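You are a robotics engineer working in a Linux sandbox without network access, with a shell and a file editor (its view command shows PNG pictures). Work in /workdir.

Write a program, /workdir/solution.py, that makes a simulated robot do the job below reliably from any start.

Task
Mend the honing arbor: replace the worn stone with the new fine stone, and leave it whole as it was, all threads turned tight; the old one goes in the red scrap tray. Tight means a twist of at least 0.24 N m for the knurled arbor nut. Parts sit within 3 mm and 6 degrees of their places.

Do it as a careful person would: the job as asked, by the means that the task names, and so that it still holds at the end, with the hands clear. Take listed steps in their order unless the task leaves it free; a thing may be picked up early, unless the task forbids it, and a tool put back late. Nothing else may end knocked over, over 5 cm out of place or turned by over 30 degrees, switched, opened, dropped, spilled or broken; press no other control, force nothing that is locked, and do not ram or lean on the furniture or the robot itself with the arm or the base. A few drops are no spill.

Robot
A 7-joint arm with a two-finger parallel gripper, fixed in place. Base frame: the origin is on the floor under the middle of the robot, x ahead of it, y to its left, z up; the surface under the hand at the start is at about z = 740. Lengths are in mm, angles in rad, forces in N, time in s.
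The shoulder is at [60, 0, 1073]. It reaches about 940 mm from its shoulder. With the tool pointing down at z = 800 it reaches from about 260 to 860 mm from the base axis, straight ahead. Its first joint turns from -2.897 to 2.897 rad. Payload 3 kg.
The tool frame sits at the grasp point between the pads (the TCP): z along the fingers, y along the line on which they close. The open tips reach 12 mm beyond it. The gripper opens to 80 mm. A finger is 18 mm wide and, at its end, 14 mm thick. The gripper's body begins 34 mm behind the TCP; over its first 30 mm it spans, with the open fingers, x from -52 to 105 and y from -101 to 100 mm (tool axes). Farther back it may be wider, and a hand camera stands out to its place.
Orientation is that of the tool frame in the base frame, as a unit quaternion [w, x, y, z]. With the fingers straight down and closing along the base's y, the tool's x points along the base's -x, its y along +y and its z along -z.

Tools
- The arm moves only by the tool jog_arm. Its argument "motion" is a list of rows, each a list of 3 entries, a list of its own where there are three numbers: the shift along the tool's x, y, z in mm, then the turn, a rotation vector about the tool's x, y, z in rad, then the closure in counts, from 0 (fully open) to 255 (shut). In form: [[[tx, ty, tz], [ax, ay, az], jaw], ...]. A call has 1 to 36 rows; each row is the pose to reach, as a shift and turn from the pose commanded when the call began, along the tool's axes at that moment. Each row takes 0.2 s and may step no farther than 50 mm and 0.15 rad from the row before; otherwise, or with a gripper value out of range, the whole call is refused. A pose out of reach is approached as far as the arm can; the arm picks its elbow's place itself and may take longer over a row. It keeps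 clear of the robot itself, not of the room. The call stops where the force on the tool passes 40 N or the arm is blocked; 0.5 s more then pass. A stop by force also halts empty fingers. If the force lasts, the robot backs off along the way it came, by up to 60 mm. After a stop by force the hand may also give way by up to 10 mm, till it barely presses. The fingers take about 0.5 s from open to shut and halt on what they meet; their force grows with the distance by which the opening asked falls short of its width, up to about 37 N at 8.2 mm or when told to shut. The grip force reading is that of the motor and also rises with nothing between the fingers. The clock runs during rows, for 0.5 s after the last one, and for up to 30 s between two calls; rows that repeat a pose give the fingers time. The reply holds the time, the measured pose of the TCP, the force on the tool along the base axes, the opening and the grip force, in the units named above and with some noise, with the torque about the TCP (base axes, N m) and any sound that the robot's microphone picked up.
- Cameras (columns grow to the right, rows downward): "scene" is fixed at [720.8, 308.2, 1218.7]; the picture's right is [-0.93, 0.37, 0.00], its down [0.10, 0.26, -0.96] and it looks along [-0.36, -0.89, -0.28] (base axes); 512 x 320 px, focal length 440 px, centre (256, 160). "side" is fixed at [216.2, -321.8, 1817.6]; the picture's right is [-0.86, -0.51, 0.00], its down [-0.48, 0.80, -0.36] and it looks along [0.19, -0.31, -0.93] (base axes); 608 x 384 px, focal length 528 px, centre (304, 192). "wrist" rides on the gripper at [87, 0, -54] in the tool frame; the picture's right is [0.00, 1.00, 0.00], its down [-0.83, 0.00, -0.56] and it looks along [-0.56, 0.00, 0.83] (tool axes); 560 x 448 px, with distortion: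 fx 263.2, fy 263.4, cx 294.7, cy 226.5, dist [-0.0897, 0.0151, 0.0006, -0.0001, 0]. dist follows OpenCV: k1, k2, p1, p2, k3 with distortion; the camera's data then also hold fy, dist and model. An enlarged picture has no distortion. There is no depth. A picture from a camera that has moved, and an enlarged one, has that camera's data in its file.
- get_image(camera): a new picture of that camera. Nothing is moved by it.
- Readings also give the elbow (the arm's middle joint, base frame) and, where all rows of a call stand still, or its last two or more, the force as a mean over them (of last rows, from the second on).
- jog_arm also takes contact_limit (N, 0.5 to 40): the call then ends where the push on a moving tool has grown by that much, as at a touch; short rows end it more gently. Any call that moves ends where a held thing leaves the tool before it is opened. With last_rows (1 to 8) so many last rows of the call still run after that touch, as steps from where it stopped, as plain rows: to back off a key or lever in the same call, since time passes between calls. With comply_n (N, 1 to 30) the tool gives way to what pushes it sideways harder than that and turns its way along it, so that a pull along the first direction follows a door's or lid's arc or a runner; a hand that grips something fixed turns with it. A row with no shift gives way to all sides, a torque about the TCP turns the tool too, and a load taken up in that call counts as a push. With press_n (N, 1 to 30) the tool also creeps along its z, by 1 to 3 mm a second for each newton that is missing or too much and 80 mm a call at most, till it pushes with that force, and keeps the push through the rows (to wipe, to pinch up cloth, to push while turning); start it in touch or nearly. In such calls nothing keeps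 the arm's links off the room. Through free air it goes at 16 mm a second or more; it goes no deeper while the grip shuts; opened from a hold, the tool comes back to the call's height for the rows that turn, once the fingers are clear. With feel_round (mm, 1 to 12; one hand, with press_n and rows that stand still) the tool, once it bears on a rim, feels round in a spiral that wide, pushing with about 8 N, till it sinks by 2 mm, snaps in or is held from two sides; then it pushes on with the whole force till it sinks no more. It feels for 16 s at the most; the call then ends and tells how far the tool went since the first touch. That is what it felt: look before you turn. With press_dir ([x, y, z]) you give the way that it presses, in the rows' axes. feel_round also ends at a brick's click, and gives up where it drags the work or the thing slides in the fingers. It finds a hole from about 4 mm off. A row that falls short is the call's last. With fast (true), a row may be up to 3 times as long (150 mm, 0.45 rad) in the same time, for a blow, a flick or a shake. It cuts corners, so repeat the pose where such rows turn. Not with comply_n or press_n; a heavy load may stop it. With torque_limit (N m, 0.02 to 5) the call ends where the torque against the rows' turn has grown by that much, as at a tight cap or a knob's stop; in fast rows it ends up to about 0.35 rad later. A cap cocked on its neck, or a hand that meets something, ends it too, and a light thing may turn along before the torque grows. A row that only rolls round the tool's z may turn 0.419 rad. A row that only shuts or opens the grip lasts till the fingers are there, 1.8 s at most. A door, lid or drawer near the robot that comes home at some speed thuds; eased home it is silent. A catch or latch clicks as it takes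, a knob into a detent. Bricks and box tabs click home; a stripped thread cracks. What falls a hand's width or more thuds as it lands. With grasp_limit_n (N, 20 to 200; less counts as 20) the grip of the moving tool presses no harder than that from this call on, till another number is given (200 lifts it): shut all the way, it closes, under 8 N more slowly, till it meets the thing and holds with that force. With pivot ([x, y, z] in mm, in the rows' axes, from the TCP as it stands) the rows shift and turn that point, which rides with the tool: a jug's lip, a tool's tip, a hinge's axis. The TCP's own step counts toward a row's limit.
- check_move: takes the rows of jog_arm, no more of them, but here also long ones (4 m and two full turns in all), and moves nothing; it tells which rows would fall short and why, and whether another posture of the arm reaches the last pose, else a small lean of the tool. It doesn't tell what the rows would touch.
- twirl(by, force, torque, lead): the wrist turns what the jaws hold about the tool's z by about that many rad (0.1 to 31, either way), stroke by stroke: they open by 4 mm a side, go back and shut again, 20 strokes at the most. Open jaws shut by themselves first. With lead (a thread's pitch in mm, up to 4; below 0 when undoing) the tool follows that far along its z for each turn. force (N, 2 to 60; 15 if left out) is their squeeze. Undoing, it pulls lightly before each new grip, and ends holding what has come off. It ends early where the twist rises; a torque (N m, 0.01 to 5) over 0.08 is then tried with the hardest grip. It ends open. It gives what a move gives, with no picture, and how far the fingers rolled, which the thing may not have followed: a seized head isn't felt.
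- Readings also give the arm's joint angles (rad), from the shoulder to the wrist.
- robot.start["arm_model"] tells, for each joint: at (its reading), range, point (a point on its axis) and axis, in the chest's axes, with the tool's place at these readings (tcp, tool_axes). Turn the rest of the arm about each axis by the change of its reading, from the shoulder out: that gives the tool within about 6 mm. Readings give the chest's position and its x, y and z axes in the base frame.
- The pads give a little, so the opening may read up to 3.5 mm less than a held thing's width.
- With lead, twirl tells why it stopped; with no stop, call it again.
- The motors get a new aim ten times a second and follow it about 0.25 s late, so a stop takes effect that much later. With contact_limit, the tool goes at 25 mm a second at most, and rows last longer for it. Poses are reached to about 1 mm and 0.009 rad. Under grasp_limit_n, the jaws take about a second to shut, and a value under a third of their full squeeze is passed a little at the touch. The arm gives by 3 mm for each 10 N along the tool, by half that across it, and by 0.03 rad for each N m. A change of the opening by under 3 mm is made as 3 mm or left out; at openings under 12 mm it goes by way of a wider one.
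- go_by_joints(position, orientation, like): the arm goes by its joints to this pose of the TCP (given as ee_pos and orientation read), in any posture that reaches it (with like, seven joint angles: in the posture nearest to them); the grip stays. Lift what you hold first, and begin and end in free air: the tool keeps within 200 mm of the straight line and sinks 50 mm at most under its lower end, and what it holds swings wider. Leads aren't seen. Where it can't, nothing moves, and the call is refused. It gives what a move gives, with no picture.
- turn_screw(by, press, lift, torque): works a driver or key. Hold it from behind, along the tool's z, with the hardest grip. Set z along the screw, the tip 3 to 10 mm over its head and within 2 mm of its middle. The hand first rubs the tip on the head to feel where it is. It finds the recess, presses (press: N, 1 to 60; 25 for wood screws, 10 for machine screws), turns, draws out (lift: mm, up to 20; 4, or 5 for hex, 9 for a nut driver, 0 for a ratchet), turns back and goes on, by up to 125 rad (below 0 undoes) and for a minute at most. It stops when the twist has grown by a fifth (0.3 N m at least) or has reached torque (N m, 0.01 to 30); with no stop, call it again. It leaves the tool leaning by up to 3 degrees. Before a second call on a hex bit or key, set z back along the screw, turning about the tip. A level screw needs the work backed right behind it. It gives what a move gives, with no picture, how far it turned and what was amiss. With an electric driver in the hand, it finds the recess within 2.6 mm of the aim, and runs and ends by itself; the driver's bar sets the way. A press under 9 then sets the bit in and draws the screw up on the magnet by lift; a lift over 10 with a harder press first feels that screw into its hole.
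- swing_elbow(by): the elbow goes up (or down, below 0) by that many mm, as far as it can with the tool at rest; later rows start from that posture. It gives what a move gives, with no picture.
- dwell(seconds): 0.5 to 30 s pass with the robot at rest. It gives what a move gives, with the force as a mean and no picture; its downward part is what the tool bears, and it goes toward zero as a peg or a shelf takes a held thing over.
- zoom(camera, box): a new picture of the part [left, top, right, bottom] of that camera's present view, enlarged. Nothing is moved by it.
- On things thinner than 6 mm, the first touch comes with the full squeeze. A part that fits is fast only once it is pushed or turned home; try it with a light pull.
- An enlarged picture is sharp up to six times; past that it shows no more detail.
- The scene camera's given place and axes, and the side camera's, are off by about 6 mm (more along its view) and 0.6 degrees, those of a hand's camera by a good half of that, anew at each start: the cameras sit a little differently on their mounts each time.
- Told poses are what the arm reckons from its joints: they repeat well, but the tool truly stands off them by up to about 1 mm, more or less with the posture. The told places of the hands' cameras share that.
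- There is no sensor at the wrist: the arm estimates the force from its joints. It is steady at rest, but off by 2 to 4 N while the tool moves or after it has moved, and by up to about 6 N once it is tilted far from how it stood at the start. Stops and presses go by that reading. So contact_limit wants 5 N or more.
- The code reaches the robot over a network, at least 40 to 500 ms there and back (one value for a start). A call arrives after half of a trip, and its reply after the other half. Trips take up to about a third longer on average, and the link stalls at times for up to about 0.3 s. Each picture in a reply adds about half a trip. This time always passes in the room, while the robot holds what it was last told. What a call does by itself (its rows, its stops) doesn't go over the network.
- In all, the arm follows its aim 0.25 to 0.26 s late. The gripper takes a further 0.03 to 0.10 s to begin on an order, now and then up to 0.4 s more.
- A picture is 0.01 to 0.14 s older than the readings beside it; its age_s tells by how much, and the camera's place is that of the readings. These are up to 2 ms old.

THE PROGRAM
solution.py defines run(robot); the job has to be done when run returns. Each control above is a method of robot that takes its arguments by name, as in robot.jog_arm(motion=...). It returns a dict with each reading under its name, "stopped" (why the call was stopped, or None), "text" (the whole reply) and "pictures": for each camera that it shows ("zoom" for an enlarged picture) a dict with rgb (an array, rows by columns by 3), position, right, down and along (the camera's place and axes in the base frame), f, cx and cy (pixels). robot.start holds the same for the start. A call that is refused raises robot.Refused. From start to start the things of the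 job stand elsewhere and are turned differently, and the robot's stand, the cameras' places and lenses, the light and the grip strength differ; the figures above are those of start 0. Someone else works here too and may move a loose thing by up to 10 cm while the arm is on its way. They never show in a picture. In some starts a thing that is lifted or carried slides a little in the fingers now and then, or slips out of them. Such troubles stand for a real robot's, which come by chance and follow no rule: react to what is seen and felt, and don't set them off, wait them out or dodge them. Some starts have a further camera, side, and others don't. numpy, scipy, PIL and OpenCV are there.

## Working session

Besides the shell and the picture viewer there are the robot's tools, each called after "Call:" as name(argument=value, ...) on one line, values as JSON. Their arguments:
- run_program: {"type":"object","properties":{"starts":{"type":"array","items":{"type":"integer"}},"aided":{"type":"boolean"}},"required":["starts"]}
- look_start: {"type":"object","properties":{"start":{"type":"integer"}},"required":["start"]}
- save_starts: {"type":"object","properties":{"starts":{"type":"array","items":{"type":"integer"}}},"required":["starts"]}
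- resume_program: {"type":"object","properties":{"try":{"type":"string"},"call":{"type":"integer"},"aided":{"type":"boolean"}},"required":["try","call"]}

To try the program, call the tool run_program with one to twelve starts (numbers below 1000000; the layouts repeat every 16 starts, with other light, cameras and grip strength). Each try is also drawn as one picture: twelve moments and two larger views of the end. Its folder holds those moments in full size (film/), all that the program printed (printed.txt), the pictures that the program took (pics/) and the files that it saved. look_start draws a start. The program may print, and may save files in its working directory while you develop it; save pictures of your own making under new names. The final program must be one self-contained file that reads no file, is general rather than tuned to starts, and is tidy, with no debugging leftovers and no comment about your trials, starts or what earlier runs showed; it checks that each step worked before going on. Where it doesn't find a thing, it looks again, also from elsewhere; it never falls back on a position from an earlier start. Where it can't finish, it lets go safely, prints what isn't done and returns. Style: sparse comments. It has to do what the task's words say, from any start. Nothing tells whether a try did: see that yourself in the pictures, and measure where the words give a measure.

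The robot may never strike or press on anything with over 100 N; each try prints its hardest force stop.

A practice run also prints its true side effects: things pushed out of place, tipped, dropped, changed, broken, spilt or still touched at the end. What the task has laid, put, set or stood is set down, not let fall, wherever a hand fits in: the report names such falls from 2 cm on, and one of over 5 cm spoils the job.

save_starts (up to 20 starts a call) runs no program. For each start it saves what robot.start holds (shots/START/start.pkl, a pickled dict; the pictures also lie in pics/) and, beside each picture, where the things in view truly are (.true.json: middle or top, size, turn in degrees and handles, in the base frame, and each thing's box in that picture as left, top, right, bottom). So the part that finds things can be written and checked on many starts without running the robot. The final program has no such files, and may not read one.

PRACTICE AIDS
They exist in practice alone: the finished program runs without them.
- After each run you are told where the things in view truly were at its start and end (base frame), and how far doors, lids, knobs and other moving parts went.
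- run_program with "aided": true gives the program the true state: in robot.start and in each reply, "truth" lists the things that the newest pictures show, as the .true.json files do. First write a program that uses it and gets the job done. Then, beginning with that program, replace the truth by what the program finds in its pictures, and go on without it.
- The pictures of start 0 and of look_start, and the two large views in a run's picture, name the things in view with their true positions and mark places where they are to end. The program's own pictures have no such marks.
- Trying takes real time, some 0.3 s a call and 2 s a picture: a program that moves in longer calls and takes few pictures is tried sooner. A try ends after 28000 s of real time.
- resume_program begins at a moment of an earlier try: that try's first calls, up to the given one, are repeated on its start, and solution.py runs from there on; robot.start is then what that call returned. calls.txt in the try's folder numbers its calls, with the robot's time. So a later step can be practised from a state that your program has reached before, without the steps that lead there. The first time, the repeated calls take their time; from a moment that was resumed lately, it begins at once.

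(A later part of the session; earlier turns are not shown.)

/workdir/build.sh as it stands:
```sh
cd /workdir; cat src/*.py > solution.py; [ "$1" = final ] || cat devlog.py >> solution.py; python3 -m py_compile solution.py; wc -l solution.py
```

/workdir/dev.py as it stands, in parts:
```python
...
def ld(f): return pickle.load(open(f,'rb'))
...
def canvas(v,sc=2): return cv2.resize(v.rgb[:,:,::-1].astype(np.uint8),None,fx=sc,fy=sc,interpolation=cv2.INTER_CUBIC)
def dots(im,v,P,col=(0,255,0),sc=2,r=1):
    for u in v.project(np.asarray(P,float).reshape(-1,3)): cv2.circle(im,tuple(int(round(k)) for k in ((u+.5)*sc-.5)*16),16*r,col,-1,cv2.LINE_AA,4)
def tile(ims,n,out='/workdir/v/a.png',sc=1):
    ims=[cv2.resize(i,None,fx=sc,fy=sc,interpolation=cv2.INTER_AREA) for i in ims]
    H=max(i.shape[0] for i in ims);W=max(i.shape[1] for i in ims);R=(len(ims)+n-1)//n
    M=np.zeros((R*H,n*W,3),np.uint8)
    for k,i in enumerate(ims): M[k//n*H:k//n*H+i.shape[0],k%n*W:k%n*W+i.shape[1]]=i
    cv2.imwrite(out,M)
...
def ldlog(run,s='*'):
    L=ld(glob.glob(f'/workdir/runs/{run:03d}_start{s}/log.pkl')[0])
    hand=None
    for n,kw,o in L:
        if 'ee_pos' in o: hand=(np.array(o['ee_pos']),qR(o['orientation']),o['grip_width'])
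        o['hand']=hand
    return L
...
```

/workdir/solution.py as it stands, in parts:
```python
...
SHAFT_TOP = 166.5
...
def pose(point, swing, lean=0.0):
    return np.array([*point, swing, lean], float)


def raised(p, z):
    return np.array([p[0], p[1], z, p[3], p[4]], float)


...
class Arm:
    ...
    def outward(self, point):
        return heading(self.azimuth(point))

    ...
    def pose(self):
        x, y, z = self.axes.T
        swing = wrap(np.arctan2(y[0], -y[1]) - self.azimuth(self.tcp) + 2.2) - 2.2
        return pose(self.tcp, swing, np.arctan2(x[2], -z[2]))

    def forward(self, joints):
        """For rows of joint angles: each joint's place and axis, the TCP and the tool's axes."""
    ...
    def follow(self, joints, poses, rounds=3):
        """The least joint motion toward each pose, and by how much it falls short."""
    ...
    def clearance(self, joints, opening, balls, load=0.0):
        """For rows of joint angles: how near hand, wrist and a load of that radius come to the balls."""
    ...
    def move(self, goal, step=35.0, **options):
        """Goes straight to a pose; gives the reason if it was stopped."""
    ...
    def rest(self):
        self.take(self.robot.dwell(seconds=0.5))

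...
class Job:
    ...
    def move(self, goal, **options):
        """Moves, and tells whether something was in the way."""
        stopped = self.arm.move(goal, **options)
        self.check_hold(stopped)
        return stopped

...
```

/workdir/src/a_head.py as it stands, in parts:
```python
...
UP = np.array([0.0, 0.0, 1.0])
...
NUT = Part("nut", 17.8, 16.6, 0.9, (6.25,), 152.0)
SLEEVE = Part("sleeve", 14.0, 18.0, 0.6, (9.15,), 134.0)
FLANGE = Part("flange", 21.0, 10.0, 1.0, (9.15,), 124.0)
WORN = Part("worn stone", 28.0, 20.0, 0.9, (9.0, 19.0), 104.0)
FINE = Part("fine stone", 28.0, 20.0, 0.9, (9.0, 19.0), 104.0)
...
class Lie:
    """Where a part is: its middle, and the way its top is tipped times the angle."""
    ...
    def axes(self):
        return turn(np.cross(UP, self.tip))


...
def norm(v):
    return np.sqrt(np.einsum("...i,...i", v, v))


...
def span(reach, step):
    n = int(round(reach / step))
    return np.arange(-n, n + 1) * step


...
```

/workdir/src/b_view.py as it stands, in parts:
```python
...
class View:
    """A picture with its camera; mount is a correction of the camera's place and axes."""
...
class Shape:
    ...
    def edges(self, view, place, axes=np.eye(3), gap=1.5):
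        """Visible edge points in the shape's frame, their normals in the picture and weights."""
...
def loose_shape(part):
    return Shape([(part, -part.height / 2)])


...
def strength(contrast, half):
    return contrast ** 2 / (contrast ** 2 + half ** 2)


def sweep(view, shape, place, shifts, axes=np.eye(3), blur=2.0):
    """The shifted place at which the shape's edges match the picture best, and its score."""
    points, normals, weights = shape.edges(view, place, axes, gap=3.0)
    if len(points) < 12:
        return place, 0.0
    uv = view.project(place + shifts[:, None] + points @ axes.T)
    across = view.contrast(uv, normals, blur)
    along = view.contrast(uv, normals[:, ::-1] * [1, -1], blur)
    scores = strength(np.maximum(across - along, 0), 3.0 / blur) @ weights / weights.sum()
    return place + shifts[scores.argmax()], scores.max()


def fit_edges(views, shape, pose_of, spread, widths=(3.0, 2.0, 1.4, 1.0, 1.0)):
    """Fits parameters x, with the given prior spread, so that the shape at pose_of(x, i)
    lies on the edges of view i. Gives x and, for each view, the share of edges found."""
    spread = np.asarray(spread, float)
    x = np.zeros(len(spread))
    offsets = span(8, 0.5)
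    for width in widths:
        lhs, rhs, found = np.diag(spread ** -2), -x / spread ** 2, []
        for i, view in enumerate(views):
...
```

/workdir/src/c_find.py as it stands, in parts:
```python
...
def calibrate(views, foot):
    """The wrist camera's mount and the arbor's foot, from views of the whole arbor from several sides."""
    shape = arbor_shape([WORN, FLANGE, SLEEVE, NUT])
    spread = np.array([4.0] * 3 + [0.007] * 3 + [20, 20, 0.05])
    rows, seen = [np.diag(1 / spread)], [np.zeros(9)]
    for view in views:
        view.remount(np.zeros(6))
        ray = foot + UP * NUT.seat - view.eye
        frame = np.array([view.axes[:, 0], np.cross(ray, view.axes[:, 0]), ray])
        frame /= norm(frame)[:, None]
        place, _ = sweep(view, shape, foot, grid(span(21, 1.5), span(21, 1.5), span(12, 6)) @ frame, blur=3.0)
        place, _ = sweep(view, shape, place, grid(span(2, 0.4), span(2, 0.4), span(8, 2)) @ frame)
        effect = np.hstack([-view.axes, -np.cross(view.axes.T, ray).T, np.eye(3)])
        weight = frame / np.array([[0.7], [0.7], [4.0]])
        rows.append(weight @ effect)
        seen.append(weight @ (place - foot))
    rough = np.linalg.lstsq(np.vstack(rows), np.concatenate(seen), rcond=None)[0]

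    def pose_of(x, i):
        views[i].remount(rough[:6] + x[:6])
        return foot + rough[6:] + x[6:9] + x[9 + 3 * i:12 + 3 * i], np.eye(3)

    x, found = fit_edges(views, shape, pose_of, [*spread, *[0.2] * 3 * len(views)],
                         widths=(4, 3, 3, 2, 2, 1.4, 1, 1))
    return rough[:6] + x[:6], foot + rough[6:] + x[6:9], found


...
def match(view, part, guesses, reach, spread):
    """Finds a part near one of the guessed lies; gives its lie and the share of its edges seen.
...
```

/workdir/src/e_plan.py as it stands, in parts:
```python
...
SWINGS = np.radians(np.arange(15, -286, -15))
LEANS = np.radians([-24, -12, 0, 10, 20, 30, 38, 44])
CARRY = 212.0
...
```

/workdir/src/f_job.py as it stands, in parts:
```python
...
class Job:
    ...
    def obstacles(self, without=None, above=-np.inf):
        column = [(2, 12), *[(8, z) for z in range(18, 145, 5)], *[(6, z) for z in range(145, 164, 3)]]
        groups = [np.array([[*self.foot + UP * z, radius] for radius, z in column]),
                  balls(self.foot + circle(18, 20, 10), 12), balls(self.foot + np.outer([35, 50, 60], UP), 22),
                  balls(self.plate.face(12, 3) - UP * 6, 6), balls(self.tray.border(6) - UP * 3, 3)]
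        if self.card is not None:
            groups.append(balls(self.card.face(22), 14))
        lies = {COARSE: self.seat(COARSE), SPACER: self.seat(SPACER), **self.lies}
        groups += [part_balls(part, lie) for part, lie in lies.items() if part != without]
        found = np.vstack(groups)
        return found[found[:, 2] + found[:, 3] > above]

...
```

```bash
cd /workdir && python3 - <<'E'
p='src/f_job.py'; s=open(p).read()
s=s.replace("column = [(2, 12), *[(8, z) for z in range(18, 145, 5)], *[(6, z) for z in range(145, 164, 3)]]","column = [(8, z) for z in range(90, 145, 5)] + [(6, z) for z in range(146, 162, 3)]")
open(p,'w').write(s)
p='src/e_plan.py'; s=open(p).read()
s=s.replace("[-24, -12, 0, 10, 20, 30, 38, 44]","[-24, -12, -5, 0, 5, 10, 15, 20, 25, 30, 36, 42, 45]")
open(p,'w').write(s)
E
sh build.sh; wc -l src/*
```

```text
1301 solution.py
  122 src/a_head.py
  220 src/b_view.py
  138 src/c_find.py
  185 src/d_arm.py
   72 src/e_plan.py
  521 src/f_job.py
 1258 total
```

Call:
run_program(starts=[3,4,5,6,8,11], aided=true)

```text
start 3: the program ran to its end; ended at 213 s after 136 calls; force stops 0; side effects: none; picture: runs/009_start3/film.png
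truly, at the start (base frame, mm): wheel flange middle [636.0, 424.0, 805.0], turned -45.0 degrees; coarse stone middle [636.0, 424.0, 820.0], turned -45.0 degrees; brass spacer ring middle [636.0, 424.0, 837.0], turned -45.0 degrees; fine stone middle [504.0, 436.0, 750.0], turned -127.0 degrees; wheel flange middle [636.0, 424.0, 869.0], turned -45.0 degrees; clamping sleeve middle [636.0, 424.0, 883.0], turned -45.0 degrees; knurled arbor nut middle [636.0, 424.0, 900.0], turned -45.0 degrees; worn stone middle [636.0, 424.0, 854.0], turned -45.0 degrees; red scrap tray inside top [544.0, 622.0, 744.0], turned -45.0 degrees
truly, at the end (base frame, mm): wheel flange middle [636.0, 424.0, 805.0], turned -45.0 degrees; coarse stone middle [636.0, 424.0, 820.0], turned -45.0 degrees; brass spacer ring middle [636.0, 424.0, 837.0], turned -45.0 degrees; fine stone middle [504.0, 436.0, 750.0], turned -127.0 degrees; wheel flange middle [636.0, 424.0, 869.0], turned -45.0 degrees; clamping sleeve middle [738.0, 300.0, 749.0], turned -58.0 degrees; knurled arbor nut middle [540.0, 278.0, 748.0], turned 110.0 degrees; worn stone middle [636.0, 424.0, 854.0], turned -45.0 degrees; red scrap tray inside top [544.0, 622.0, 744.0], turned -45.0 degrees; scrap tray middle [544.0, 622.0, 755.0], turned -45.0 degrees
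[127] Trying again: the hand can't get at the flange.
[129] Trying again: the hand can't get at the flange.
[131] Trying again: the hand can't get at the flange.
[132] Trying again: the hand can't get at the flange.
[133] Trying again: the hand can't get at the flange.
[134] Trying again: the hand can't get at the flange.
[135] Trying again: the hand can't get at the flange.
[136] Trying again: the hand can't get at the flange.
[136] Stopped: the hand can't get at the flange. Not done: take off the flange; lay the worn stone in the scrap tray; put on the fine stone; put on the flange; put on the sleeve; put on the nut; tighten the nut.

start 4: the program ran to its end; ended at 317 s after 220 calls; force stops 0; side effects: none; picture: runs/009_start4/film.png
truly, at the start (base frame, mm): coarse stone middle [636.0, 495.0, 820.0], turned -45.0 degrees; brass spacer ring middle [636.0, 495.0, 837.0], turned -45.0 degrees; fine stone middle [716.0, 373.0, 750.0], turned 100.0 degrees; wheel flange middle [636.0, 495.0, 869.0], turned -45.0 degrees; clamping sleeve middle [636.0, 495.0, 883.0], turned -45.0 degrees; knurled arbor nut middle [636.0, 495.0, 900.0], turned -45.0 degrees; worn stone middle [636.0, 495.0, 854.0], turned -45.0 degrees; red scrap tray inside top [544.0, 693.0, 744.0], turned -45.0 degrees
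truly, at the end (base frame, mm): wheel flange middle [636.0, 495.0, 805.0], turned -45.0 degrees; coarse stone middle [636.0, 495.0, 820.0], turned -45.0 degrees; brass spacer ring middle [636.0, 495.0, 837.0], turned -45.0 degrees; fine stone middle [716.0, 373.0, 750.0], turned 100.0 degrees; wheel flange middle [487.0, 495.0, 745.0], turned -51.0 degrees; clamping sleeve middle [437.0, 421.0, 749.0], turned -37.0 degrees; knurled arbor nut middle [540.0, 349.0, 748.0], turned 130.0 degrees; worn stone middle [546.0, 694.0, 754.0], turned -59.0 degrees; red scrap tray inside top [544.0, 693.0, 744.0], turned -45.0 degrees; scrap tray middle [544.0, 693.0, 755.0], turned -45.0 degrees; leaflet middle [795.0, 788.0, 873.0], turned -32.0 degrees; wash bottle middle [549.0, 1085.0, 845.0], turned -15.0 degrees
[169] Trying again: the worn stone slipped out of the fingers.
[211] Trying again: there is no clear way.
[213] Trying again: there is no clear way.
[215] Trying again: there is no clear way.
[216] Trying again: there is no clear way.
[217] Trying again: there is no clear way.
[218] Trying again: there is no clear way.
[219] Trying again: there is no clear way.
[220] Trying again: there is no clear way.
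[220] Stopped: there is no clear way. Not done: put on the fine stone; put on the flange; put on the sleeve; put on the nut; tighten the nut.

start 5: the program ran to its end; ended at 327 s after 209 calls; force stops 0; side effects: none; picture: runs/009_start5/film.png
truly, at the start (base frame, mm): wheel flange middle [200.0, 700.0, 805.0], turned 0.0 degrees; coarse stone middle [200.0, 700.0, 820.0], turned 0.0 degrees; brass spacer ring middle [200.0, 700.0, 837.0], turned 0.0 degrees; fine stone middle [336.0, 643.0, 750.0], turned -33.0 degrees; wheel flange middle [200.0, 700.0, 869.0], turned 0.0 degrees; clamping sleeve middle [200.0, 700.0, 883.0], turned 0.0 degrees; knurled arbor nut middle [200.0, 700.0, 900.0], turned 0.0 degrees; worn stone middle [200.0, 700.0, 854.0], turned 0.0 degrees; red scrap tray inside top [-5.0, 775.0, 744.0], turned 0.0 degrees; scrap tray middle [-5.0, 775.0, 755.0], turned 0.0 degrees
truly, at the end (base frame, mm): wheel flange middle [200.0, 700.0, 805.0], turned 0.0 degrees; coarse stone middle [200.0, 700.0, 820.0], turned 0.0 degrees; brass spacer ring middle [200.0, 700.0, 837.0], turned 0.0 degrees; fine stone middle [303.0, 554.0, 750.0], turned -27.0 degrees; wheel flange middle [475.0, 625.0, 745.0], turned -23.0 degrees; clamping sleeve middle [100.0, 551.0, 749.0], turned 4.0 degrees; knurled arbor nut middle [225.0, 526.0, 748.0], turned 157.0 degrees; worn stone middle [-5.0, 776.0, 754.0], turned -104.0 degrees; red scrap tray inside top [-5.0, 775.0, 744.0], turned 0.0 degrees; leaflet middle [273.0, 1008.0, 873.0], turned 0.0 degrees; scrap tray middle [-5.0, 775.0, 755.0], turned 0.0 degrees
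[208] Stopped: row 1 steps farther than a row can; nothing moved. Not done: put on the fine stone; put on the flange; put on the sleeve; put on the nut; tighten the nut.

start 6: the program ran to its end; ended at 250 s after 143 calls; force stops 0; side effects: none; picture: runs/009_start6/film.png
truly, at the start (base frame, mm): wheel flange middle [495.0, 566.0, 805.0], turned -45.0 degrees; coarse stone middle [495.0, 566.0, 820.0], turned -45.0 degrees; brass spacer ring middle [495.0, 566.0, 837.0], turned -45.0 degrees; fine stone middle [495.0, 420.0, 750.0], turned 148.0 degrees; wheel flange middle [495.0, 566.0, 869.0], turned -45.0 degrees; clamping sleeve middle [495.0, 566.0, 883.0], turned -45.0 degrees; knurled arbor nut middle [495.0, 566.0, 900.0], turned -45.0 degrees; worn stone middle [495.0, 566.0, 854.0], turned -45.0 degrees; red scrap tray inside top [403.0, 764.0, 744.0], turned -45.0 degrees
truly, at the end (base frame, mm): wheel flange middle [495.0, 566.0, 805.0], turned -45.0 degrees; coarse stone middle [495.0, 566.0, 820.0], turned -45.0 degrees; brass spacer ring middle [495.0, 566.0, 837.0], turned -45.0 degrees; fine stone middle [495.0, 420.0, 750.0], turned 148.0 degrees; wheel flange middle [495.0, 566.0, 869.0], turned -45.0 degrees; clamping sleeve middle [621.0, 467.0, 749.0], turned -58.0 degrees; knurled arbor nut middle [345.0, 466.0, 748.0], turned 43.0 degrees; worn stone middle [495.0, 566.0, 854.0], turned -45.0 degrees; red scrap tray inside top [403.0, 764.0, 744.0], turned -45.0 degrees; leaflet middle [715.0, 788.0, 873.0], turned -56.0 degrees; scrap tray middle [403.0, 764.0, 755.0], turned -45.0 degrees
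[134] Trying again: the hand can't get at the flange.
[136] Trying again: the hand can't get at the flange.
[138] Trying again: the hand can't get at the flange.
[139] Trying again: the hand can't get at the flange.
[140] Trying again: the hand can't get at the flange.
[141] Trying again: the hand can't get at the flange.
[142] Trying again: the hand can't get at the flange.
[143] Trying again: the hand can't get at the flange.
[143] Stopped: the hand can't get at the flange. Not done: take off the flange; lay the worn stone in the scrap tray; put on the fine stone; put on the flange; put on the sleeve; put on the nut; tighten the nut.

start 8: the program ran to its end; ended at 664 s after 419 calls; force stops 0; side effects: none; picture: runs/009_start8/film.png
truly, at the start (base frame, mm): wheel flange middle [200.0, 700.0, 805.0], turned 0.0 degrees; coarse stone middle [200.0, 700.0, 820.0], turned 0.0 degrees; fine stone middle [264.0, 544.0, 750.0], turned -118.0 degrees; wheel flange middle [200.0, 700.0, 869.0], turned 0.0 degrees; clamping sleeve middle [200.0, 700.0, 883.0], turned 0.0 degrees; knurled arbor nut middle [200.0, 700.0, 900.0], turned 0.0 degrees; worn stone middle [200.0, 700.0, 854.0], turned 0.0 degrees; red scrap tray inside top [-5.0, 775.0, 744.0], turned 0.0 degrees
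truly, at the end (base frame, mm): coarse stone middle [201.0, 700.0, 820.0], turned -2.0 degrees; fine stone middle [200.0, 700.0, 854.0], turned -108.0 degrees; wheel flange middle [200.0, 700.0, 869.0], turned -4.0 degrees; clamping sleeve middle [201.0, 700.0, 883.0], turned -4.0 degrees; knurled arbor nut middle [200.0, 700.0, 900.0], turned 120.0 degrees; worn stone middle [-3.0, 777.0, 754.0], turned 17.0 degrees; red scrap tray inside top [-5.0, 775.0, 744.0], turned 0.0 degrees; scrap tray middle [-5.0, 775.0, 755.0], turned 0.0 degrees; leaflet middle [259.0, 1009.0, 873.0], turned -10.0 degrees
[419] Done.

start 11: the program ran to its end; ended at 329 s after 207 calls; force stops 0; side effects: none; picture: runs/009_start11/film.png
truly, at the start (base frame, mm): wheel flange middle [354.0, -636.0, 805.0], turned -135.0 degrees; coarse stone middle [354.0, -636.0, 820.0], turned -135.0 degrees; brass spacer ring middle [354.0, -636.0, 837.0], turned -135.0 degrees; fine stone middle [238.0, -680.0, 750.0], turned -82.0 degrees; wheel flange middle [354.0, -636.0, 869.0], turned -135.0 degrees; clamping sleeve middle [354.0, -636.0, 883.0], turned -135.0 degrees; knurled arbor nut middle [354.0, -636.0, 900.0], turned -135.0 degrees; worn stone middle [354.0, -636.0, 854.0], turned -135.0 degrees; red scrap tray inside top [552.0, -544.0, 744.0], turned -135.0 degrees
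truly, at the end (base frame, mm): wheel flange middle [354.0, -636.0, 805.0], turned -135.0 degrees; coarse stone middle [354.0, -636.0, 820.0], turned -135.0 degrees; brass spacer ring middle [354.0, -636.0, 837.0], turned -135.0 degrees; fine stone middle [238.0, -680.0, 750.0], turned -82.0 degrees; wheel flange middle [153.0, -762.0, 745.0], turned -153.0 degrees; clamping sleeve middle [329.0, -462.0, 749.0], turned -129.0 degrees; knurled arbor nut middle [230.0, -539.0, 748.0], turned 4.0 degrees; worn stone middle [554.0, -546.0, 754.0], turned -117.0 degrees; red scrap tray inside top [552.0, -544.0, 744.0], turned -135.0 degrees; scrap tray middle [552.0, -544.0, 755.0], turned -135.0 degrees; wash bottle middle [944.0, -549.0, 845.0], turned -105.0 degrees; leaflet middle [521.0, -963.0, 873.0], turned -127.0 degrees
[198] Trying again: there is no clear way.
[200] Trying again: there is no clear way.
[202] Trying again: there is no clear way.
[203] Trying again: there is no clear way.
[204] Trying again: there is no clear way.
[205] Trying again: there is no clear way.
[206] Trying again: there is no clear way.
[207] Trying again: there is no clear way.
[207] Stopped: there is no clear way. Not done: put on the fine stone; put on the flange; put on the sleeve; put on the nut; tighten the nut.
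```

```bash
cd /workdir && cut -c1-160 runs/009_start8/notes.txt; echo; tail -32 runs/009_start4/notes.txt | cut -c1-200 | head -22; echo; tail -12 runs/009_start5/notes.txt | cut -c1-200
```

```text
[15|26] calibrated [ 1.43 -4.3   2.88  0.01 -0.   -0.  ] [200.46 700.04 740.  ] [0.66 0.73 0.7  0.71]
[20|38] rise 0.19931095158597145
[25|43] on shaft? fine stone [0.32 1.35 6.99] 0.39
[30|47] loose? fine stone [265.59 545.13 750.25] 0.64
[30|47] grasp nut [0. 0.] -22.0 21
[33|51] on shaft? nut [-0.36  0.11  0.33] 0.67
[36|56] gripped nut 35.0 [ 0.1  -0.25 -0.62]
[40|62] on shaft? nut [-0.28 -0.19 -0.17] 0.71
[47|74] on shaft? nut [ 0.01 -0.2   1.56] 0.78
[54|87] on shaft? nut [-0.21 -0.16  2.71] 0.81
[61|100] on shaft? nut [-0.45  0.03  4.18] 0.79
[68|112] on shaft? nut [-0.15 -0.14  5.63] 0.78
[75|125] on shaft? nut [-0.15 -0.15  6.95] 0.8
[82|137] on shaft? nut [-0.12 -0.11  8.44] 0.79
[87|146] pull [0. 0. 0.] [ 1.3 -1.9  2.3]
[92|153] on shaft? nut [-0.03 -0.12 10.01] 0.77
[96|161] pull [0.5 0.2 4.5] [ 0.3 -2.6  0.2]
[99|164] hold nut [-6.48  0.18  8.36] moved [-6.28  0.18  3.37] [-0.12  2.85  0.  ] 0.41
[99|164] carry [100.46 550.04 740.2 ] [15.    2.98] -25.0
[102|168] hold nut [-0.35 -0.04  5.36] moved [ 6.13 -0.22 -3.  ] [ 0.48 -2.41  0.  ] 0.74
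[106|176] set down nut [-0.14  0.15 -0.17]
[110|181] loose? nut [100.07 550.8  748.7 ] 0.79
[110|181] grasp sleeve [15.  0.] -14.0 239
[113|185] on shaft? sleeve [-0.2 -0.6 -1. ] 0.53
[116|191] gripped sleeve 27.1 [-0.06  0.35  0.2 ]
[119|195] hold sleeve [-3.31  0.36  6.91] moved [-2.95  0.36  2.32] [-0.73 -2.9   0.  ] 0.47
[119|195] carry [375.46 650.04 740.2 ] [15.   -2.77] -25.0
[123|200] hold sleeve [-0.28 -0.02  4.27] moved [ 3.03 -0.38 -2.65] [0.33 2.77 0.  ] 0.83
[127|208] set down sleeve [ 0.27 -0.01 -0.47]
[131|213] loose? sleeve [375.69 650.21 748.87] 0.78
[131|213] grasp flange [15.  0.] -4.0 239
[136|220] on shaft? flange [-0.15  0.23  0.15] 0.62
[139|226] gripped flange 41.2 [-0.01 -0.77 -0.75]
[142|230] hold flange [ 0.73 -0.08  7.84] moved [-0.01 -0.08  0.19] [ 0.09 -0.01  0.  ] 0.79
[142|230] carry [525.46 550.04 740.2 ] [15.    0.23] -25.0
[145|235] hold flange [ 0.62 -0.04  7.92] moved [-0.12  0.04  0.08] [-0.15 -0.19  0.  ] 0.79
[149|242] set down flange [ 0.19  0.37 -0.32]
[153|247] loose? flange [525.42 550.3  745.23] 0.73
[157|254] deliver worn stone [-12.  -5.   0.   5.  10.  15.  20.]
[157|254] grasp worn stone [ 0. 45.] 98.0 19
[160|258] on shaft? worn stone [0.   0.2  0.95] 0.68
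[163|265] gripped worn stone 55.0 [ 0.1  -0.95  0.2 ]
[166|269] hold worn stone [-3.1  -0.08  8.4 ] moved [-1.58 -0.08  0.82] [-0.05  0.8   0.  ] 0.72
[166|269] carry [ -3.29 776.29 744.2 ] [15. 45.] inf
[166|269] carry [-174.54  675.04  740.2 ] [ 0. 45.] -25.0
[169|275] hold worn stone [-3.07 -0.12  8.48] moved [ 0.03 -0.03  0.08] [-0.42  0.13  0.  ] 0.8
[173|283] set down worn stone [ 0.27 -0.37 -0.47]
[177|288] loose? worn stone [-174.12  674.51  750.15] 0.71
[177|288] grasp worn stone [-30.   0.] -24.0 214
[180|292] loose? worn stone [-174.15  674.4   749.83] 0.8
[183|297] gripped worn stone 55.4 [-0.05 -0.7   0.  ]
[186|301] hold worn stone [ 0.56 -0.07  3.06] moved [-0.11 -0.07 -0.31] [0.37 0.05 0.  ] 0.66
[186|301] carry [ -3.29 776.29 744.2 ] [-30.    -0.04] -8.0
[191|309] hold worn stone [ 0.6  -0.02  3.06] moved [0.03 0.05 0.  ] [0.14 0.09 0.  ] 0.66
[195|317] set down worn stone [ 0.43  0.56 -0.26]
[199|322] loose? worn stone [ -2.61 776.97 753.76] 0.76
[199|322] deliver fine stone [42. 45.]
[199|322] grasp fine stone [-30.  42.] -19.0 252
[204|330] loose? fine stone [280.48 525.7  750.2 ] 0.05
[204|330] tipped? fine stone [274.19 531.42 768.05] [ 1.12 -1.13  0.  ] 0.07
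[210|339] loose? fine stone [259.96 458.5  750.23] 0.68
[210|339] grasp fine stone [-30.  42.] -18.0 263
[213|344] loose? fine stone [258.97 457.72 749.71] 0.62
[216|350] gripped fine stone 55.0 [-0.31 -0.42 -0.24]
[219|353] hold fine stone [-1.9   0.01  6.99] moved [-0.58  0.01 -0.01] [0.22 0.84 0.  ] 0.69
[219|353] carry [200.46 700.04 844.2 ] [-30.    42.47] -7.0
[222|358] hold fine stone [-1.68 -0.04  6.89] moved [ 0.22 -0.05 -0.1 ] [-0.49 -0.01  0.  ] 0.67
[224|363] entered fine stone [-0.26  0.71 -8.94] [-0.3 -2.8  0.4]
[225|368] slid fine stone [ 0.04  0.31 -0.34] [-0.8 -2.9  4.1]
[229|374] on shaft? fine stone [0.08 0.38 0.17] 0.66
[229|374] deliver flange [-24. -12.  -5.   0.   5.  10.  15.  20.  25.  30.  36.  42.  45.]
[229|374] grasp flange [-30.   0.] -25.0 223
[232|379] loose? flange [525.87 550.35 745.4 ] 0.75
[235|385] gripped flange 41.2 [ 0.73 -0.05 -0.79]
[238|389] hold flange [-0.8  -0.05  7.95] moved [-0.11 -0.05  0.35] [-0.08  0.03  0.  ] 0.81
[238|389] carry [200.46 700.04 864.2 ] [15.    0.04] inf
[238|389] carry [550.46 450.04 740.2 ] [-30.     0.04] -25.0
[241|392] hold flange [-0.74 -0.05  7.93] moved [ 0.06 -0.   -0.01] [-0.14  0.23  0.  ] 0.81
[245|400] set down flange [0.91 0.65 0.07]
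[249|404] loose? flange [551.03 450.6  745.19] 0.78
[249|404] grasp flange [-30.   0.] -25.0 258
[252|407] loose? flange [551.45 450.41 745.26] 0.78
[255|413] gripped flange 41.2 [ 0.35 -0.01 -0.15]
[258|416] hold flange [-0.68 -0.07  8.47] moved [-0.29 -0.07  0.23] [-0.11  0.12  0.  ] 0.81
[258|416] carry [200.46 700.04 864.2 ] [-30.     0.13] -4.0
[261|422] hold flange [-0.85 -0.09  8.59] moved [-0.17 -0.02  0.12] [ 0.18 -0.08  0.  ] 0.74
[265|429] entered flange [-0.27  0.51 -9.09] [ 0.5 -1.   1.2]
[266|432] slid flange [-0.27  0.11 -0.29] [ 1.5 -3.8  4.2]
[270|438] on shaft? flange [-0.38 -0.05 -0.45] 0.65
[270|438] deliver sleeve [-24. -12.  -5.   0.   5.  10.  15.  20.  25.  30.  36.  42.  45.]
[270|438] grasp sleeve [-30.   0.] -25.0 215
[275|445] loose? sleeve [375.54 650.71 748.87] 0.86
[278|451] gripped sleeve 27.1 [ 0.36  0.69 -0.36]
[281|454] hold sleeve [-1.13 -0.09  4.34] moved [-0.44 -0.09  0.32] [-0.39  0.28  0.  ] 0.83
[281|454] carry [200.46 700.04 874.2 ] [-30.    -0.16] -14.0
[284|458] hold sleeve [-1.17 -0.06  4.38] moved [-0.04  0.03  0.03] [0.05 0.32 0.  ] 0.86
[288|465] entered sleeve [-0.39 -0.09 -9.37] [ 0.1 -2.5  0.6]
[289|468] slid sleeve [-0.49 -0.09 -0.67] [ 0.4 -2.7  5.5]
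[293|473] on shaft? sleeve [ 0.07 -0.12 -0.32] 0.7
[293|473] deliver nut [0.]
[293|473] grasp nut [-30.   0.] -25.0 256
[298|480] loose? nut [100.1  550.74 748.67] 0.81
[301|485] gripped nut 35.2 [-0.6  -0.24  0.53]
[304|488] hold nut [ 0.59 -0.06  5.51] moved [ 0.09 -0.06 -0.12] [ 0.13 -0.3   0.  ] 0.78
[304|488] carry [200.46 700.04 892.2 ] [-30.     0.13] -22.0
[308|494] hold nut [-2.46 -0.01  6.96] moved [-3.05  0.05  1.45] [0.84 1.27 0.  ] 0.52
[313|501] entered nut [-0.26 -0.34 -0.82] [ 1.  -1.9  1.8]
[314|508] STOP stopped in row 4: it sank and bears again, or is held from two sides; the commanded pose is now the measured one
[315|509] felt round [-1.76 -2.34 -5.32] [ 0.7 -0.3  1.2]
[321|517] on shaft? nut [-0.05 -0.22 10.17] 0.75
[325|522] on shaft? nut [-0.09 -0.22 10.11] 0.72
[328|530] stroke 10.11 None
[332|536] on shaft? nut [-0.04 -0.1   8.71] 0.71
[335|544] stroke 8.71 None
[339|550] on shaft? nut [-0.18 -0.05  7.27] 0.68
[342|556] stroke 7.27 None
[346|562] on shaft? nut [-0.08 -0.1   5.6 ] 0.7
[349|569] stroke 5.6 None
[353|574] on shaft? nut [-0.36 -0.21  4.35] 0.72
[356|581] stroke 4.35 None
[360|587] on shaft? nut [-0.11  0.01  2.88] 0.75
[363|594] stroke 2.88 None
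[367|600] on shaft? nut [-0.   -0.11  1.38] 0.7
[370|610] stroke 1.38 None
[374|616] on shaft? nut [-0.16 -0.2   0.07] 0.68
[377|620] STOP stopped in row 4: the torque grew by the amount asked; the commanded pose is now the measured one
[377|620] stroke 0.07 stopped in row 4: the torque grew by the amount asked; the commanded pose is now the measured one
[382|625] on shaft? nut [-0.2   0.19  0.36] 0.68
[400|644] twist [0.23 0.3  0.08 0.21 0.09 0.16 0.25 0.38 0.34 0.51 0.62 0.51 0.44 0.38 0.17 0.34]
[418|662] twist [ 0.05  0.07 -0.12 -0.09  0.04  0.   -0.07 -0.04 -0.02 -0.08 -0.05 -0.01  0.02  0.07  0.06 -0.01]
[419|664] Done.

[193|273] loose? worn stone [755.77 234.06 749.22] 0.76
[196|279] gripped worn stone 55.2 [ 0.17 -0.74  0.13]
[199|282] hold worn stone [-0.73  0.08  6.31] moved [-0.35  0.08  0.19] [ 0.26 -0.01  0.  ] 0.81
[199|282] carry [544.65 693.53 743.4 ] [ 0.   19.97] -4.0
[204|291] hold worn stone [-0.89  0.04  6.62] moved [-0.16 -0.04  0.31] [ 0.09 -0.18  0.  ] 0.78
[207|297] set down worn stone [ 0.6   0.41 -0.93]
[211|302] loose? worn stone [545.49 693.96 752.95] 0.76
[211|302] deliver fine stone [42. 45.]
[211|302] grasp fine stone [-270.   42.] -12.0 166
[211|302] Trying again: there is no clear way.
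[213|305] deliver fine stone [42. 45.]
[213|305] grasp fine stone [-270.   42.] -12.0 167
[213|305] Trying again: there is no clear way.
[215|310] deliver fine stone [42. 45.]
[215|310] grasp fine stone [-270.   42.] -12.0 167
[215|310] Trying again: there is no clear way.
[216|311] deliver fine stone [42. 45.]
[216|311] grasp fine stone [-270.   42.] -12.0 167
[216|311] Trying again: there is no clear way.
[217|312] deliver fine stone [42. 45.]
[217|312] grasp fine stone [-270.   42.] -12.0 167
[217|312] Trying again: there is no clear way.

[183|282] loose? worn stone [-175.64  675.68  750.05] 0.76
[186|287] gripped worn stone 55.5 [ 0.74 -0.38 -0.62]
[189|290] hold worn stone [-0.29  0.03  2.68] moved [-0.51  0.03 -0.06] [ 0.42 -0.1   0.  ] 0.74
[189|290] carry [ -5.09 776.56 744.5 ] [-150.     -0.19] -8.0
[194|301] hold worn stone [-0.27  0.03  2.69] moved [ 0.02 -0.01  0.  ] [-0.14 -0.27  0.  ] 0.76
[197|307] set down worn stone [ 0.02  0.34 -0.28]
[201|312] loose? worn stone [ -4.87 776.68 754.34] 0.72
[201|312] deliver fine stone [42. 45.]
[201|312] grasp fine stone [-255.   42.] -16.0 206
[206|322] loose? fine stone [357.53 664.65 750.49] 0.05
[206|322] tipped? fine stone [349.53 637.06 767.72] [-0.6 -1.5  0. ] 0.08
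[208|327] Stopped: row 1 steps farther than a row can; nothing moved. Not done: put on the fine stone; put on the flange; put on the sleeve; put on the nut; tighten the nut.
```

```bash
cd /workdir && cat >> dev.py <<'E'
class Run:
    def __init__(s,run,st):
        s.L=ldlog(run,st); s.S=ld(f'/workdir/runs/{run:03d}_start{st}/state.pkl'); s.foot=s.S['foot']
    def view(s,i):
        o=s.L[i][2]; p=list(o['pictures'].values())[0]; ax=np.column_stack([p[k] for k in ('right','down','along')])
        return View(dict(p,rgb=cv2.imdecode(p['rgb'],1),position=o['hand'][0]+ax@s.S['lens']),s.S['mount'],o['hand'],s.S['tone'])
    def track(s,name,a=0,b=None,all=False):
        last=None
        for i,(n,kw,o) in list(enumerate(s.L))[a:b]:
            t=[t for t in o.get('truth') or [] if t['name']==name]
            cur=(t[-1]['centre'],t[-1].get('tilt')) if t else None
            if all or (t and (last is None or norm(np.array(cur[0])-last[0])>3)):
                print(i,n,o.get('time'),o['hand'][0],o['hand'][2],cur,(o.get('stopped') or '')[:60]); last=cur or last
def outline(im,v,part,lie,col=(0,255,0),sc=1):
    P,_,_=loose_shape(part).edges(v,lie.centre,lie.axes); dots(im,v,lie.centre+P@lie.axes.T,col,sc)
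E
python3 -c "
from dev import *
R=Run(9,8); R.track('fine stone',0,215)
R5=Run(9,5); R5.track('fine stone'); print(R5.L[208][2]['text'])
R4=Run(9,4); R4.track('worn stone',162,185,True); print(R4.L[168][2]['text'])
tile([canvas(R.view(i),1) for i in (99,102,119,308,304,113)]+[canvas(R4.view(i),1) for i,(n,k,o) in enumerate(R4.L) if o['pictures'] and 168<i<182][:2],4,sc=.8)
"; sed -n '/^\[16[0-9]/,/^\[190/p' runs/009_start4/notes.txt | cut -c1-200 | head -20
```

```text
0 start 0.0 [ 339.2  349.7 1100.5] 80.0 ([264.0, 544.0, 750.0], 0) 
202 jog_arm 328.7 [262.7 543.5 806.8] 76.4 ([261.0, 494.0, 750.0], 0) 
203 dwell 329.9 [262.7 543.2 806.9] 76.4 ([259.0, 458.0, 750.0], 0) 
0 start 0.0 [  66.3  527.6 1116.2] 80.1 ([336.0, 643.0, 750.0], 0) 
204 jog_arm 320.9 [338.8 642.9 807.2] 75.6 ([325.0, 612.0, 750.0], 1) 
205 dwell 322.1 [338.6 642.6 806.8] 75.6 ([303.0, 554.0, 750.0], 0) 
time: 327.3
ee_pos: [325.5, 648.0, 964.9]
orientation: [-0.345, -0.132, 0.928, -0.048]
contact_force: [-0.7, -0.7, 3.0]
wrist_torque: [0.1, -0.37, -0.05]
grip_width: 75.6
grip_force: 0.2
joint angles: [0.942, 1.203, 0.304, 0.476, 0.251, 1.967, 0.885]
elbow: [229.9, 275.9, 1113.2]
out of reach, approached as far as the arm can: row 4 (row 4: the arm is stretched; short by 2.0 mm and 0.052 rad)
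joints allow a turn about the tool's z of: [1.222, -4.538]
chest position: [-0.2, -0.1, 1072.9]
chest axes: [[1.0, 0.0001, 0.0], [-0.0001, 1.0, 0.0], [0.0, 0.0, 1.0]]
162 jog_arm 232.1 [633.5 493.4 952. ] 76.0 ([636.0, 495.0, 854.0], 0) 
163 jog_arm 236.5 [633.3 492.4 860.2] 76.0 ([636.0, 495.0, 854.0], 0) 
164 jog_arm 237.7 [633.1 492.8 860. ] 55.3 ([636.0, 495.0, 854.0], 0) 
165 jog_arm 240.7 [633.6 493.1 951.5] 55.3 ([637.0, 496.0, 946.0], 0) 
166 dwell 241.8 [633.5 493.2 951.1] 55.3 ([637.0, 496.0, 945.0], 0) 
167 zoom None [633.5 493.2 951.1] 55.3 ([637.0, 496.0, 945.0], 0) 
168 jog_arm 245.5 [756.7 220.6 806.4] 0.0 ([757.0, 234.0, 750.0], 0) stopped in row 10: the held thing left the tool; the command
169 jog_arm 246.5 [756.6 220.7 806.5] 0.0 ([757.0, 234.0, 750.0], 0) 
170 jog_arm 247.6 [756.6 220.8 806.5] 20.0 ([757.0, 234.0, 750.0], 0) 
171 jog_arm 249.6 [756.4 220.1 856.3] 20.0 ([757.0, 234.0, 750.0], 0) 
172 jog_arm 250.8 [755.8 221.3 951.3] 20.0 ([757.0, 234.0, 750.0], 0) 
173 jog_arm 253.6 [ 636.4  495.  1080.3] 20.0 ([757.0, 234.0, 750.0], 0) 
174 dwell 254.7 [ 636.7  494.6 1080.1] 20.0 ([757.0, 234.0, 750.0], 0) 
175 get_image None [ 636.7  494.6 1080.1] 20.0 ([757.0, 234.0, 750.0], 0) 
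176 dwell 256.8 [ 636.7  494.6 1080.1] 20.0 ([757.0, 234.0, 750.0], 0) 
177 zoom None [ 636.7  494.6 1080.1] 20.0 ([757.0, 234.0, 750.0], 0) 
178 jog_arm 258.3 [ 636.6  494.5 1078.7] 75.6 ([757.0, 234.0, 750.0], 0) 
179 dwell 259.4 [ 636.6  494.6 1078.7] 75.6 ([757.0, 234.0, 750.0], 0) 
180 get_image None [ 636.6  494.6 1078.7] 75.6 ([757.0, 234.0, 750.0], 0) 
181 dwell 260.8 [ 636.6  494.5 1078.7] 75.6 ([757.0, 234.0, 750.0], 0) 
182 zoom None [ 636.6  494.5 1078.7] 75.6 ([757.0, 234.0, 750.0], 0) 
183 dwell 262.7 [ 636.6  494.5 1078.7] 75.6 ([757.0, 234.0, 750.0], 0) 
184 zoom None [ 636.6  494.5 1078.7] 75.6 ([757.0, 234.0, 750.0], 0) 
time: 245.5
ee_pos: [756.7, 220.6, 806.4]
orientation: [0.041, 0.919, -0.101, 0.378]
contact_force: [0.9, 0.5, 2.2]
wrist_torque: [-0.05, 0.33, -0.1]
grip_width: 0.0
grip_force: 31.3
joint angles: [0.946, 1.016, -0.759, 1.799, -0.506, -0.101, -1.738]
elbow: [282.0, 210.1, 1188.9]
joints allow a turn about the tool's z of: [5.236, -2.443]
chest position: [0.2, 0.3, 1073.0]
chest axes: [[1.0, -0.0001, -0.0001], [0.0001, 1.0, -0.0001], [0.0001, 0.0001, 1.0]]
stopped in row 10: the held thing left the tool; the commanded pose is now the measured one
[161|231] on shaft? worn stone [0.11 0.28 1.1 ] 0.65
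[164|238] gripped worn stone 55.3 [-0.36 -0.07 -0.74]
[167|242] hold worn stone [-2.49  0.08  7.43] moved [-1.21  0.08  0.93] [0.77 0.37 0.  ] 0.7
[167|242] carry [544.65 693.53 743.4 ] [15. 45.] inf
[167|242] carry [760.9  219.78 739.4 ] [-30.  45.] -24.0
[168|246] STOP stopped in row 10: the held thing left the tool; the commanded pose is now the measured one
[169|246] Trying again: the worn stone slipped out of the fingers.
[175|255] deliver worn stone [-24.  20.]
[177|257] on shaft? worn stone [ 0.67  0.98 -5.59] 0.33
[182|261] loose? worn stone [1196.81  408.57  749.39] 0.09
[182|261] tipped? worn stone [1186.72  413.97  764.95] [0.5  0.55 0.  ] 0.1
[184|263] loose? worn stone [1133.83  411.74  749.4 ] 0.12
[184|263] tipped? worn stone [1138.56  402.33  768.18] [0.46 1.05 0.  ] 0.15
[186|265] loose? worn stone [ 564.39 1052.22  749.42] 0.09
[186|265] tipped? worn stone [ 547.44 1078.67  764.5 ] [0.59 0.31 0.  ] 0.17
[188|267] loose? worn stone [908.93 622.77 749.39] 0.15
[188|267] tipped? worn stone [892.32 627.16 769.14] [0.42 1.04 0.  ] 0.19
[190|269] loose? worn stone [755.53 234.6  749.28] 0.82
```

View /workdir/v/a.png

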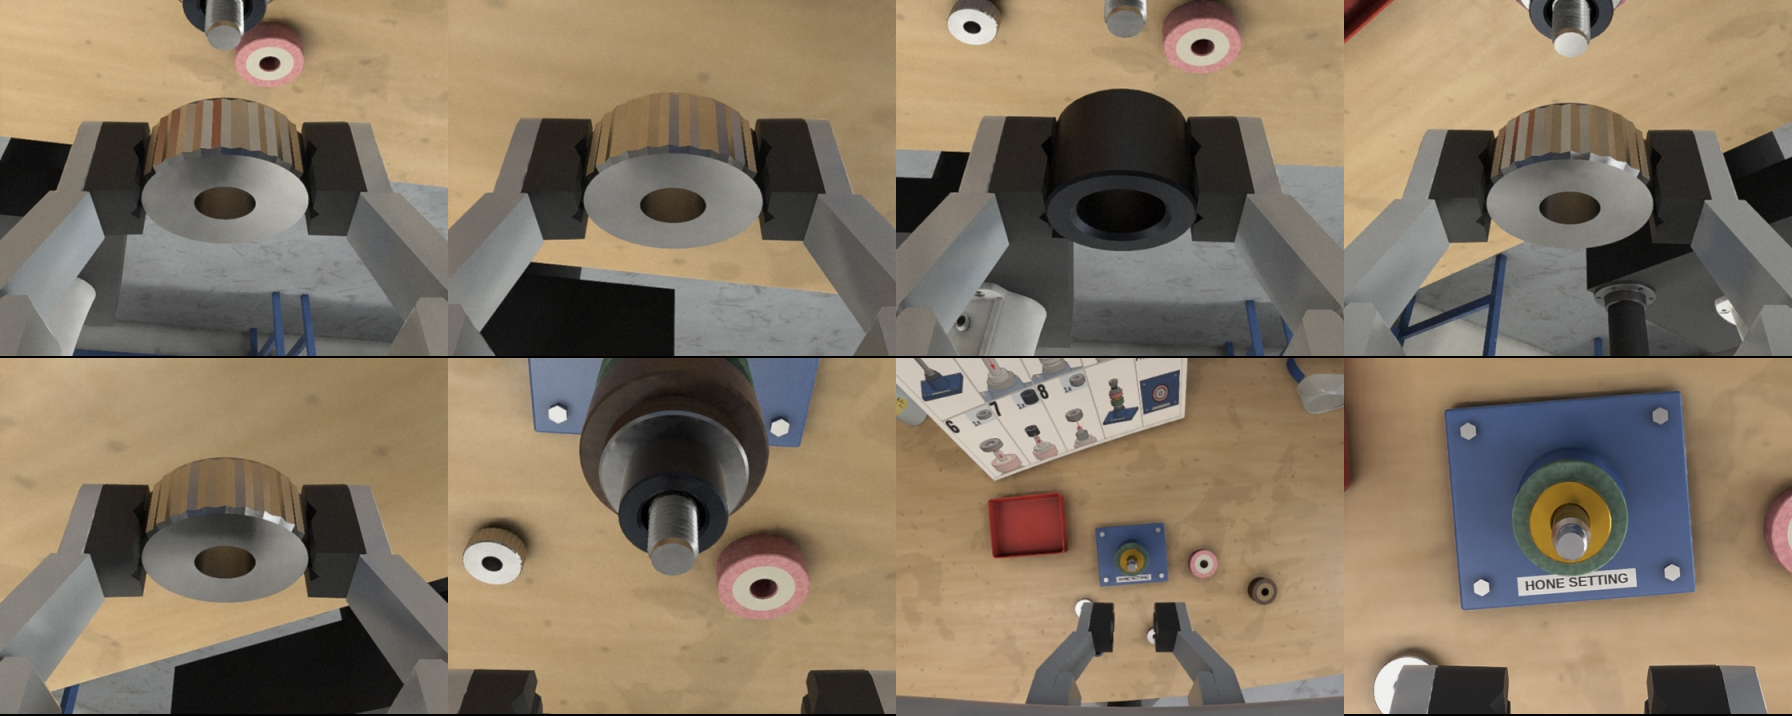

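```bash
cd /workdir && python3 -c "
from dev import *
R5=Run(9,5)
for i in (204,205,207,208):
    n,k,o=R5.L[i]; print(i,n,len(k.get('motion',[])),np.round(np.hstack(k['motion'][-1][:2]),2) if 'motion' in k else '',o['ee_pos'],o['joint angles'],o['stopped'],o['time'])
print([k for k in o if k not in('truth','text')])
"
cat > t11.py <<'E'
from dev import *
import re,time
PARTS={p.name:p for p in (NUT,SLEEVE,FLANGE,WORN,FINE)}
cases=[]
for s in (3,4,5,6,8,11):
    R=Run(9,s)
    for l in open(f'runs/009_start{s}/notes.txt'):
        m=re.match(r'\[(\d+)\|\d+\] hold (.*?) \[(.*?)\] moved \[(.*?)\]',l)
        if m:
            i=int(m[1]); part=PARTS[m[2]]; v=R.view(i); tcp,ax,_=v.hand
            lean=np.arctan2(ax[2,0],-ax[2,2]); ahead=ax[:,0]*[1,1,0]; ahead/=norm(ahead)
            c=tcp+0.17*part.radius*np.sin(lean)*ahead-UP*(9*abs(np.sin(lean))+12*np.cos(lean)+1.2-part.height/2)
            cases.append((s,i,part,v,c,ahead))
rng=np.random.default_rng(0); t0=time.time(); out=[]
for s,i,part,v,c,ahead in cases:
    ax=v.hand[1]; g=c+ax@(rng.uniform(-6,6,3)*[1,0,1]); tl=rng.uniform(-.2,.2)
    lie,f=match(v,part,[Lie(g,ahead*(tl+t)) for t in span(.36,.09)],ax.T*[[10],[.1],[10]],[4,4,4,.1,.1])
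    e=(lie.centre-c)@ax; out.append([*e,np.degrees(lie.tip@ahead),f])
    if norm(e)>1.6 or f<0.6: print(s,i,part.name,e,np.degrees(lie.tip@ahead).round(1),f.round(2))
out=np.array(out); print(len(cases),(time.time()-t0)/len(cases),out.mean(0),out.std(0))
E
python3 t11.py
python3 - <<'E'
p='/workdir/src/b_view.py'; s=open(p).read()
s=s.replace("scores = strength(np.maximum(across - along, 0), 3.0 / blur) @ weights / weights.sum()","scores = np.log1p(blur * np.maximum(across - along, 0) / 2) @ weights / weights.sum()")
s=s.replace("widths=(3.0, 2.0, 1.4, 1.0, 1.0)","widths=(4, 4, 3, 3, 2, 2, 1.4, 1, 1)")
open(p,'w').write(s)
p='/workdir/src/c_find.py'; s=open(p).read()
s=s.replace(""" * 3 * len(views)],
                         widths=(4, 3, 3, 2, 2, 1.4, 1, 1))""",""" * 3 * len(views)])""")
open(p,'w').write(s)
E
python3 t11.py
```

```text
204 jog_arm 5 [-97.77  -0.31 109.19   0.01   0.     0.  ] [338.8, 642.9, 807.2] [0.838, 1.049, 0.25, 1.192, 0.463, 1.283, 0.929] None 320.9
205 dwell 0  [338.6, 642.6, 806.8] [0.838, 1.047, 0.25, 1.196, 0.463, 1.281, 0.93] None 322.1
207 jog_arm 5 [  97.46   -0.37 -107.76   -0.     -0.      0.  ] [338.6, 642.9, 952.2] [0.808, 0.824, 0.276, 1.223, 0.468, 1.443, 1.038] None 325.8
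208 jog_arm 20 [99.55 18.54  0.94  1.51 -0.05 -1.85] [325.5, 648.0, 964.9] [0.942, 1.203, 0.304, 0.476, 0.251, 1.967, 0.885] None 327.3
['stopped', 'time', 'ee_pos', 'orientation', 'contact_force', 'wrist_torque', 'grip_width', 'grip_force', 'joint angles', 'elbow', 'out of reach, approached as far as the arm can', "joints allow a turn about the tool's z of", 'chest position', 'chest axes', 'pictures', 'hand']
3 94 nut [-1.9  -0.12  1.38] 1.1 0.55
5 169 worn stone [-2.22 -0.04  1.61] 1.4 0.7
5 172 worn stone [-2.67 -0.06  1.91] 1.4 0.76
8 99 nut [-14.5    0.04  -9.56] -19.3 0.39
8 166 worn stone [-1.24 -0.11  1.75] 0.9 0.72
8 169 worn stone [-1.11 -0.07  1.8 ] 0.0 0.8
8 308 nut [-3.62  0.06  2.61] 2.0 0.46
11 102 nut [-4.92 -0.21  3.12] 3.4 0.46
11 105 nut [-5.93 -0.18  3.51] 0.6 0.42
11 165 worn stone [-0.28 -0.09  1.08] -5.1 0.45
11 168 worn stone [-2.34 -0.12  1.37] 3.0 0.71
57 0.17681395798398739 [-0.86 -0.02  0.36 -0.34  0.75] [2.2  0.07 1.61 2.89 0.12]
5 169 worn stone [-2.22 -0.05  1.61] 1.5 0.7
5 172 worn stone [-2.73 -0.07  1.9 ] 1.9 0.75
8 166 worn stone [-1.22 -0.11  1.75] 0.8 0.72
8 169 worn stone [-1.13 -0.07  1.8 ] 0.1 0.8
11 165 worn stone [-2.28 -0.17  1.35] 1.9 0.69
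11 168 worn stone [-2.34 -0.12  1.37] 3.0 0.71
57 0.17956903106287905 [-0.26 -0.02  0.32 -0.06  0.79] [0.79 0.06 0.7  1.22 0.07]
```

```bash
cd /workdir && cat src/*.py > solution.py && cat >> solution.py <<'E'

def run(robot):
    import pickle
    np.set_printoptions(precision=1, suppress=True)
    st = pickle.load(open('/workdir/runs/009_start8/log.pkl', 'rb'))[0][2]
    st['pictures'] = {k: dict(p, rgb=cv2.imdecode(p['rgb'], 1)) for k, p in st['pictures'].items()}
    class P:
        start = st
        def __getattr__(s, n): return getattr(robot, n)
    arm = Arm(P()); arm.rest(); arm.aim = (arm.tcp, arm.axes)
    foot = np.array([200.46, 700.04, 740.2]); top = foot + UP * SHAFT_TOP
    shaft = np.array([[*foot + UP * z, 6] for z in range(140, 162, 3)])
    arm.move(raised(arm.pose, 960))
    lean = np.radians(25); out = []
    for b, l in [(0, -62), (0, -45), (0, -20), (0, 0), (0, 30), (0, 60), (0, 90), (0, 115), (0, 132), (-30, 0), (-60, 0), (-50, -40), (-50, 50), (-50, 80), (-30, 100)]:
        p = pose(foot + 160 * arm.outward(foot) + UP * 80, 0, lean); j = arm.joints[None]
        for _ in range(8):
            j, sh = arm.follow(j, p[None], 8); pl, sp, _, _ = arm.forward(j)
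            side = sp[0, 5]; back = np.cross(UP, side)
            p[:2] += (top - (pl[0, 5] + l * side + b * back))[:2]
        arm.move(raised(p, 870))
        stop = arm.move(raised(p, 757), step=2.5, contact_limit=5)
        pl, sp, _, _ = arm.forward(arm.joints[None]); side = sp[0, 5]; back = np.cross(UP, side)
        print((b, l), 'top rel wrist', np.array([back, side, UP]) @ (top - pl[0, 5]), 'model gap %.1f' % arm.clearance(arm.joints[None], 76, shaft)[0], 'z', arm.tcp[2], arm.force, (stop or '')[15:50], 'reach' in arm.text)
        arm.move(raised(p, 870))
E
grep -n "" runs/009_start8/calls.txt | sed -n '195,201p'
```

```text
195:195 316.8 s jog_arm
196:196 318.1 s jog_arm
197:197 320.3 s jog_arm
198:198 321.5 s dwell
199:199 321.7 s zoom
200:200 324.1 s jog_arm
201:201 327.0 s jog_arm
```

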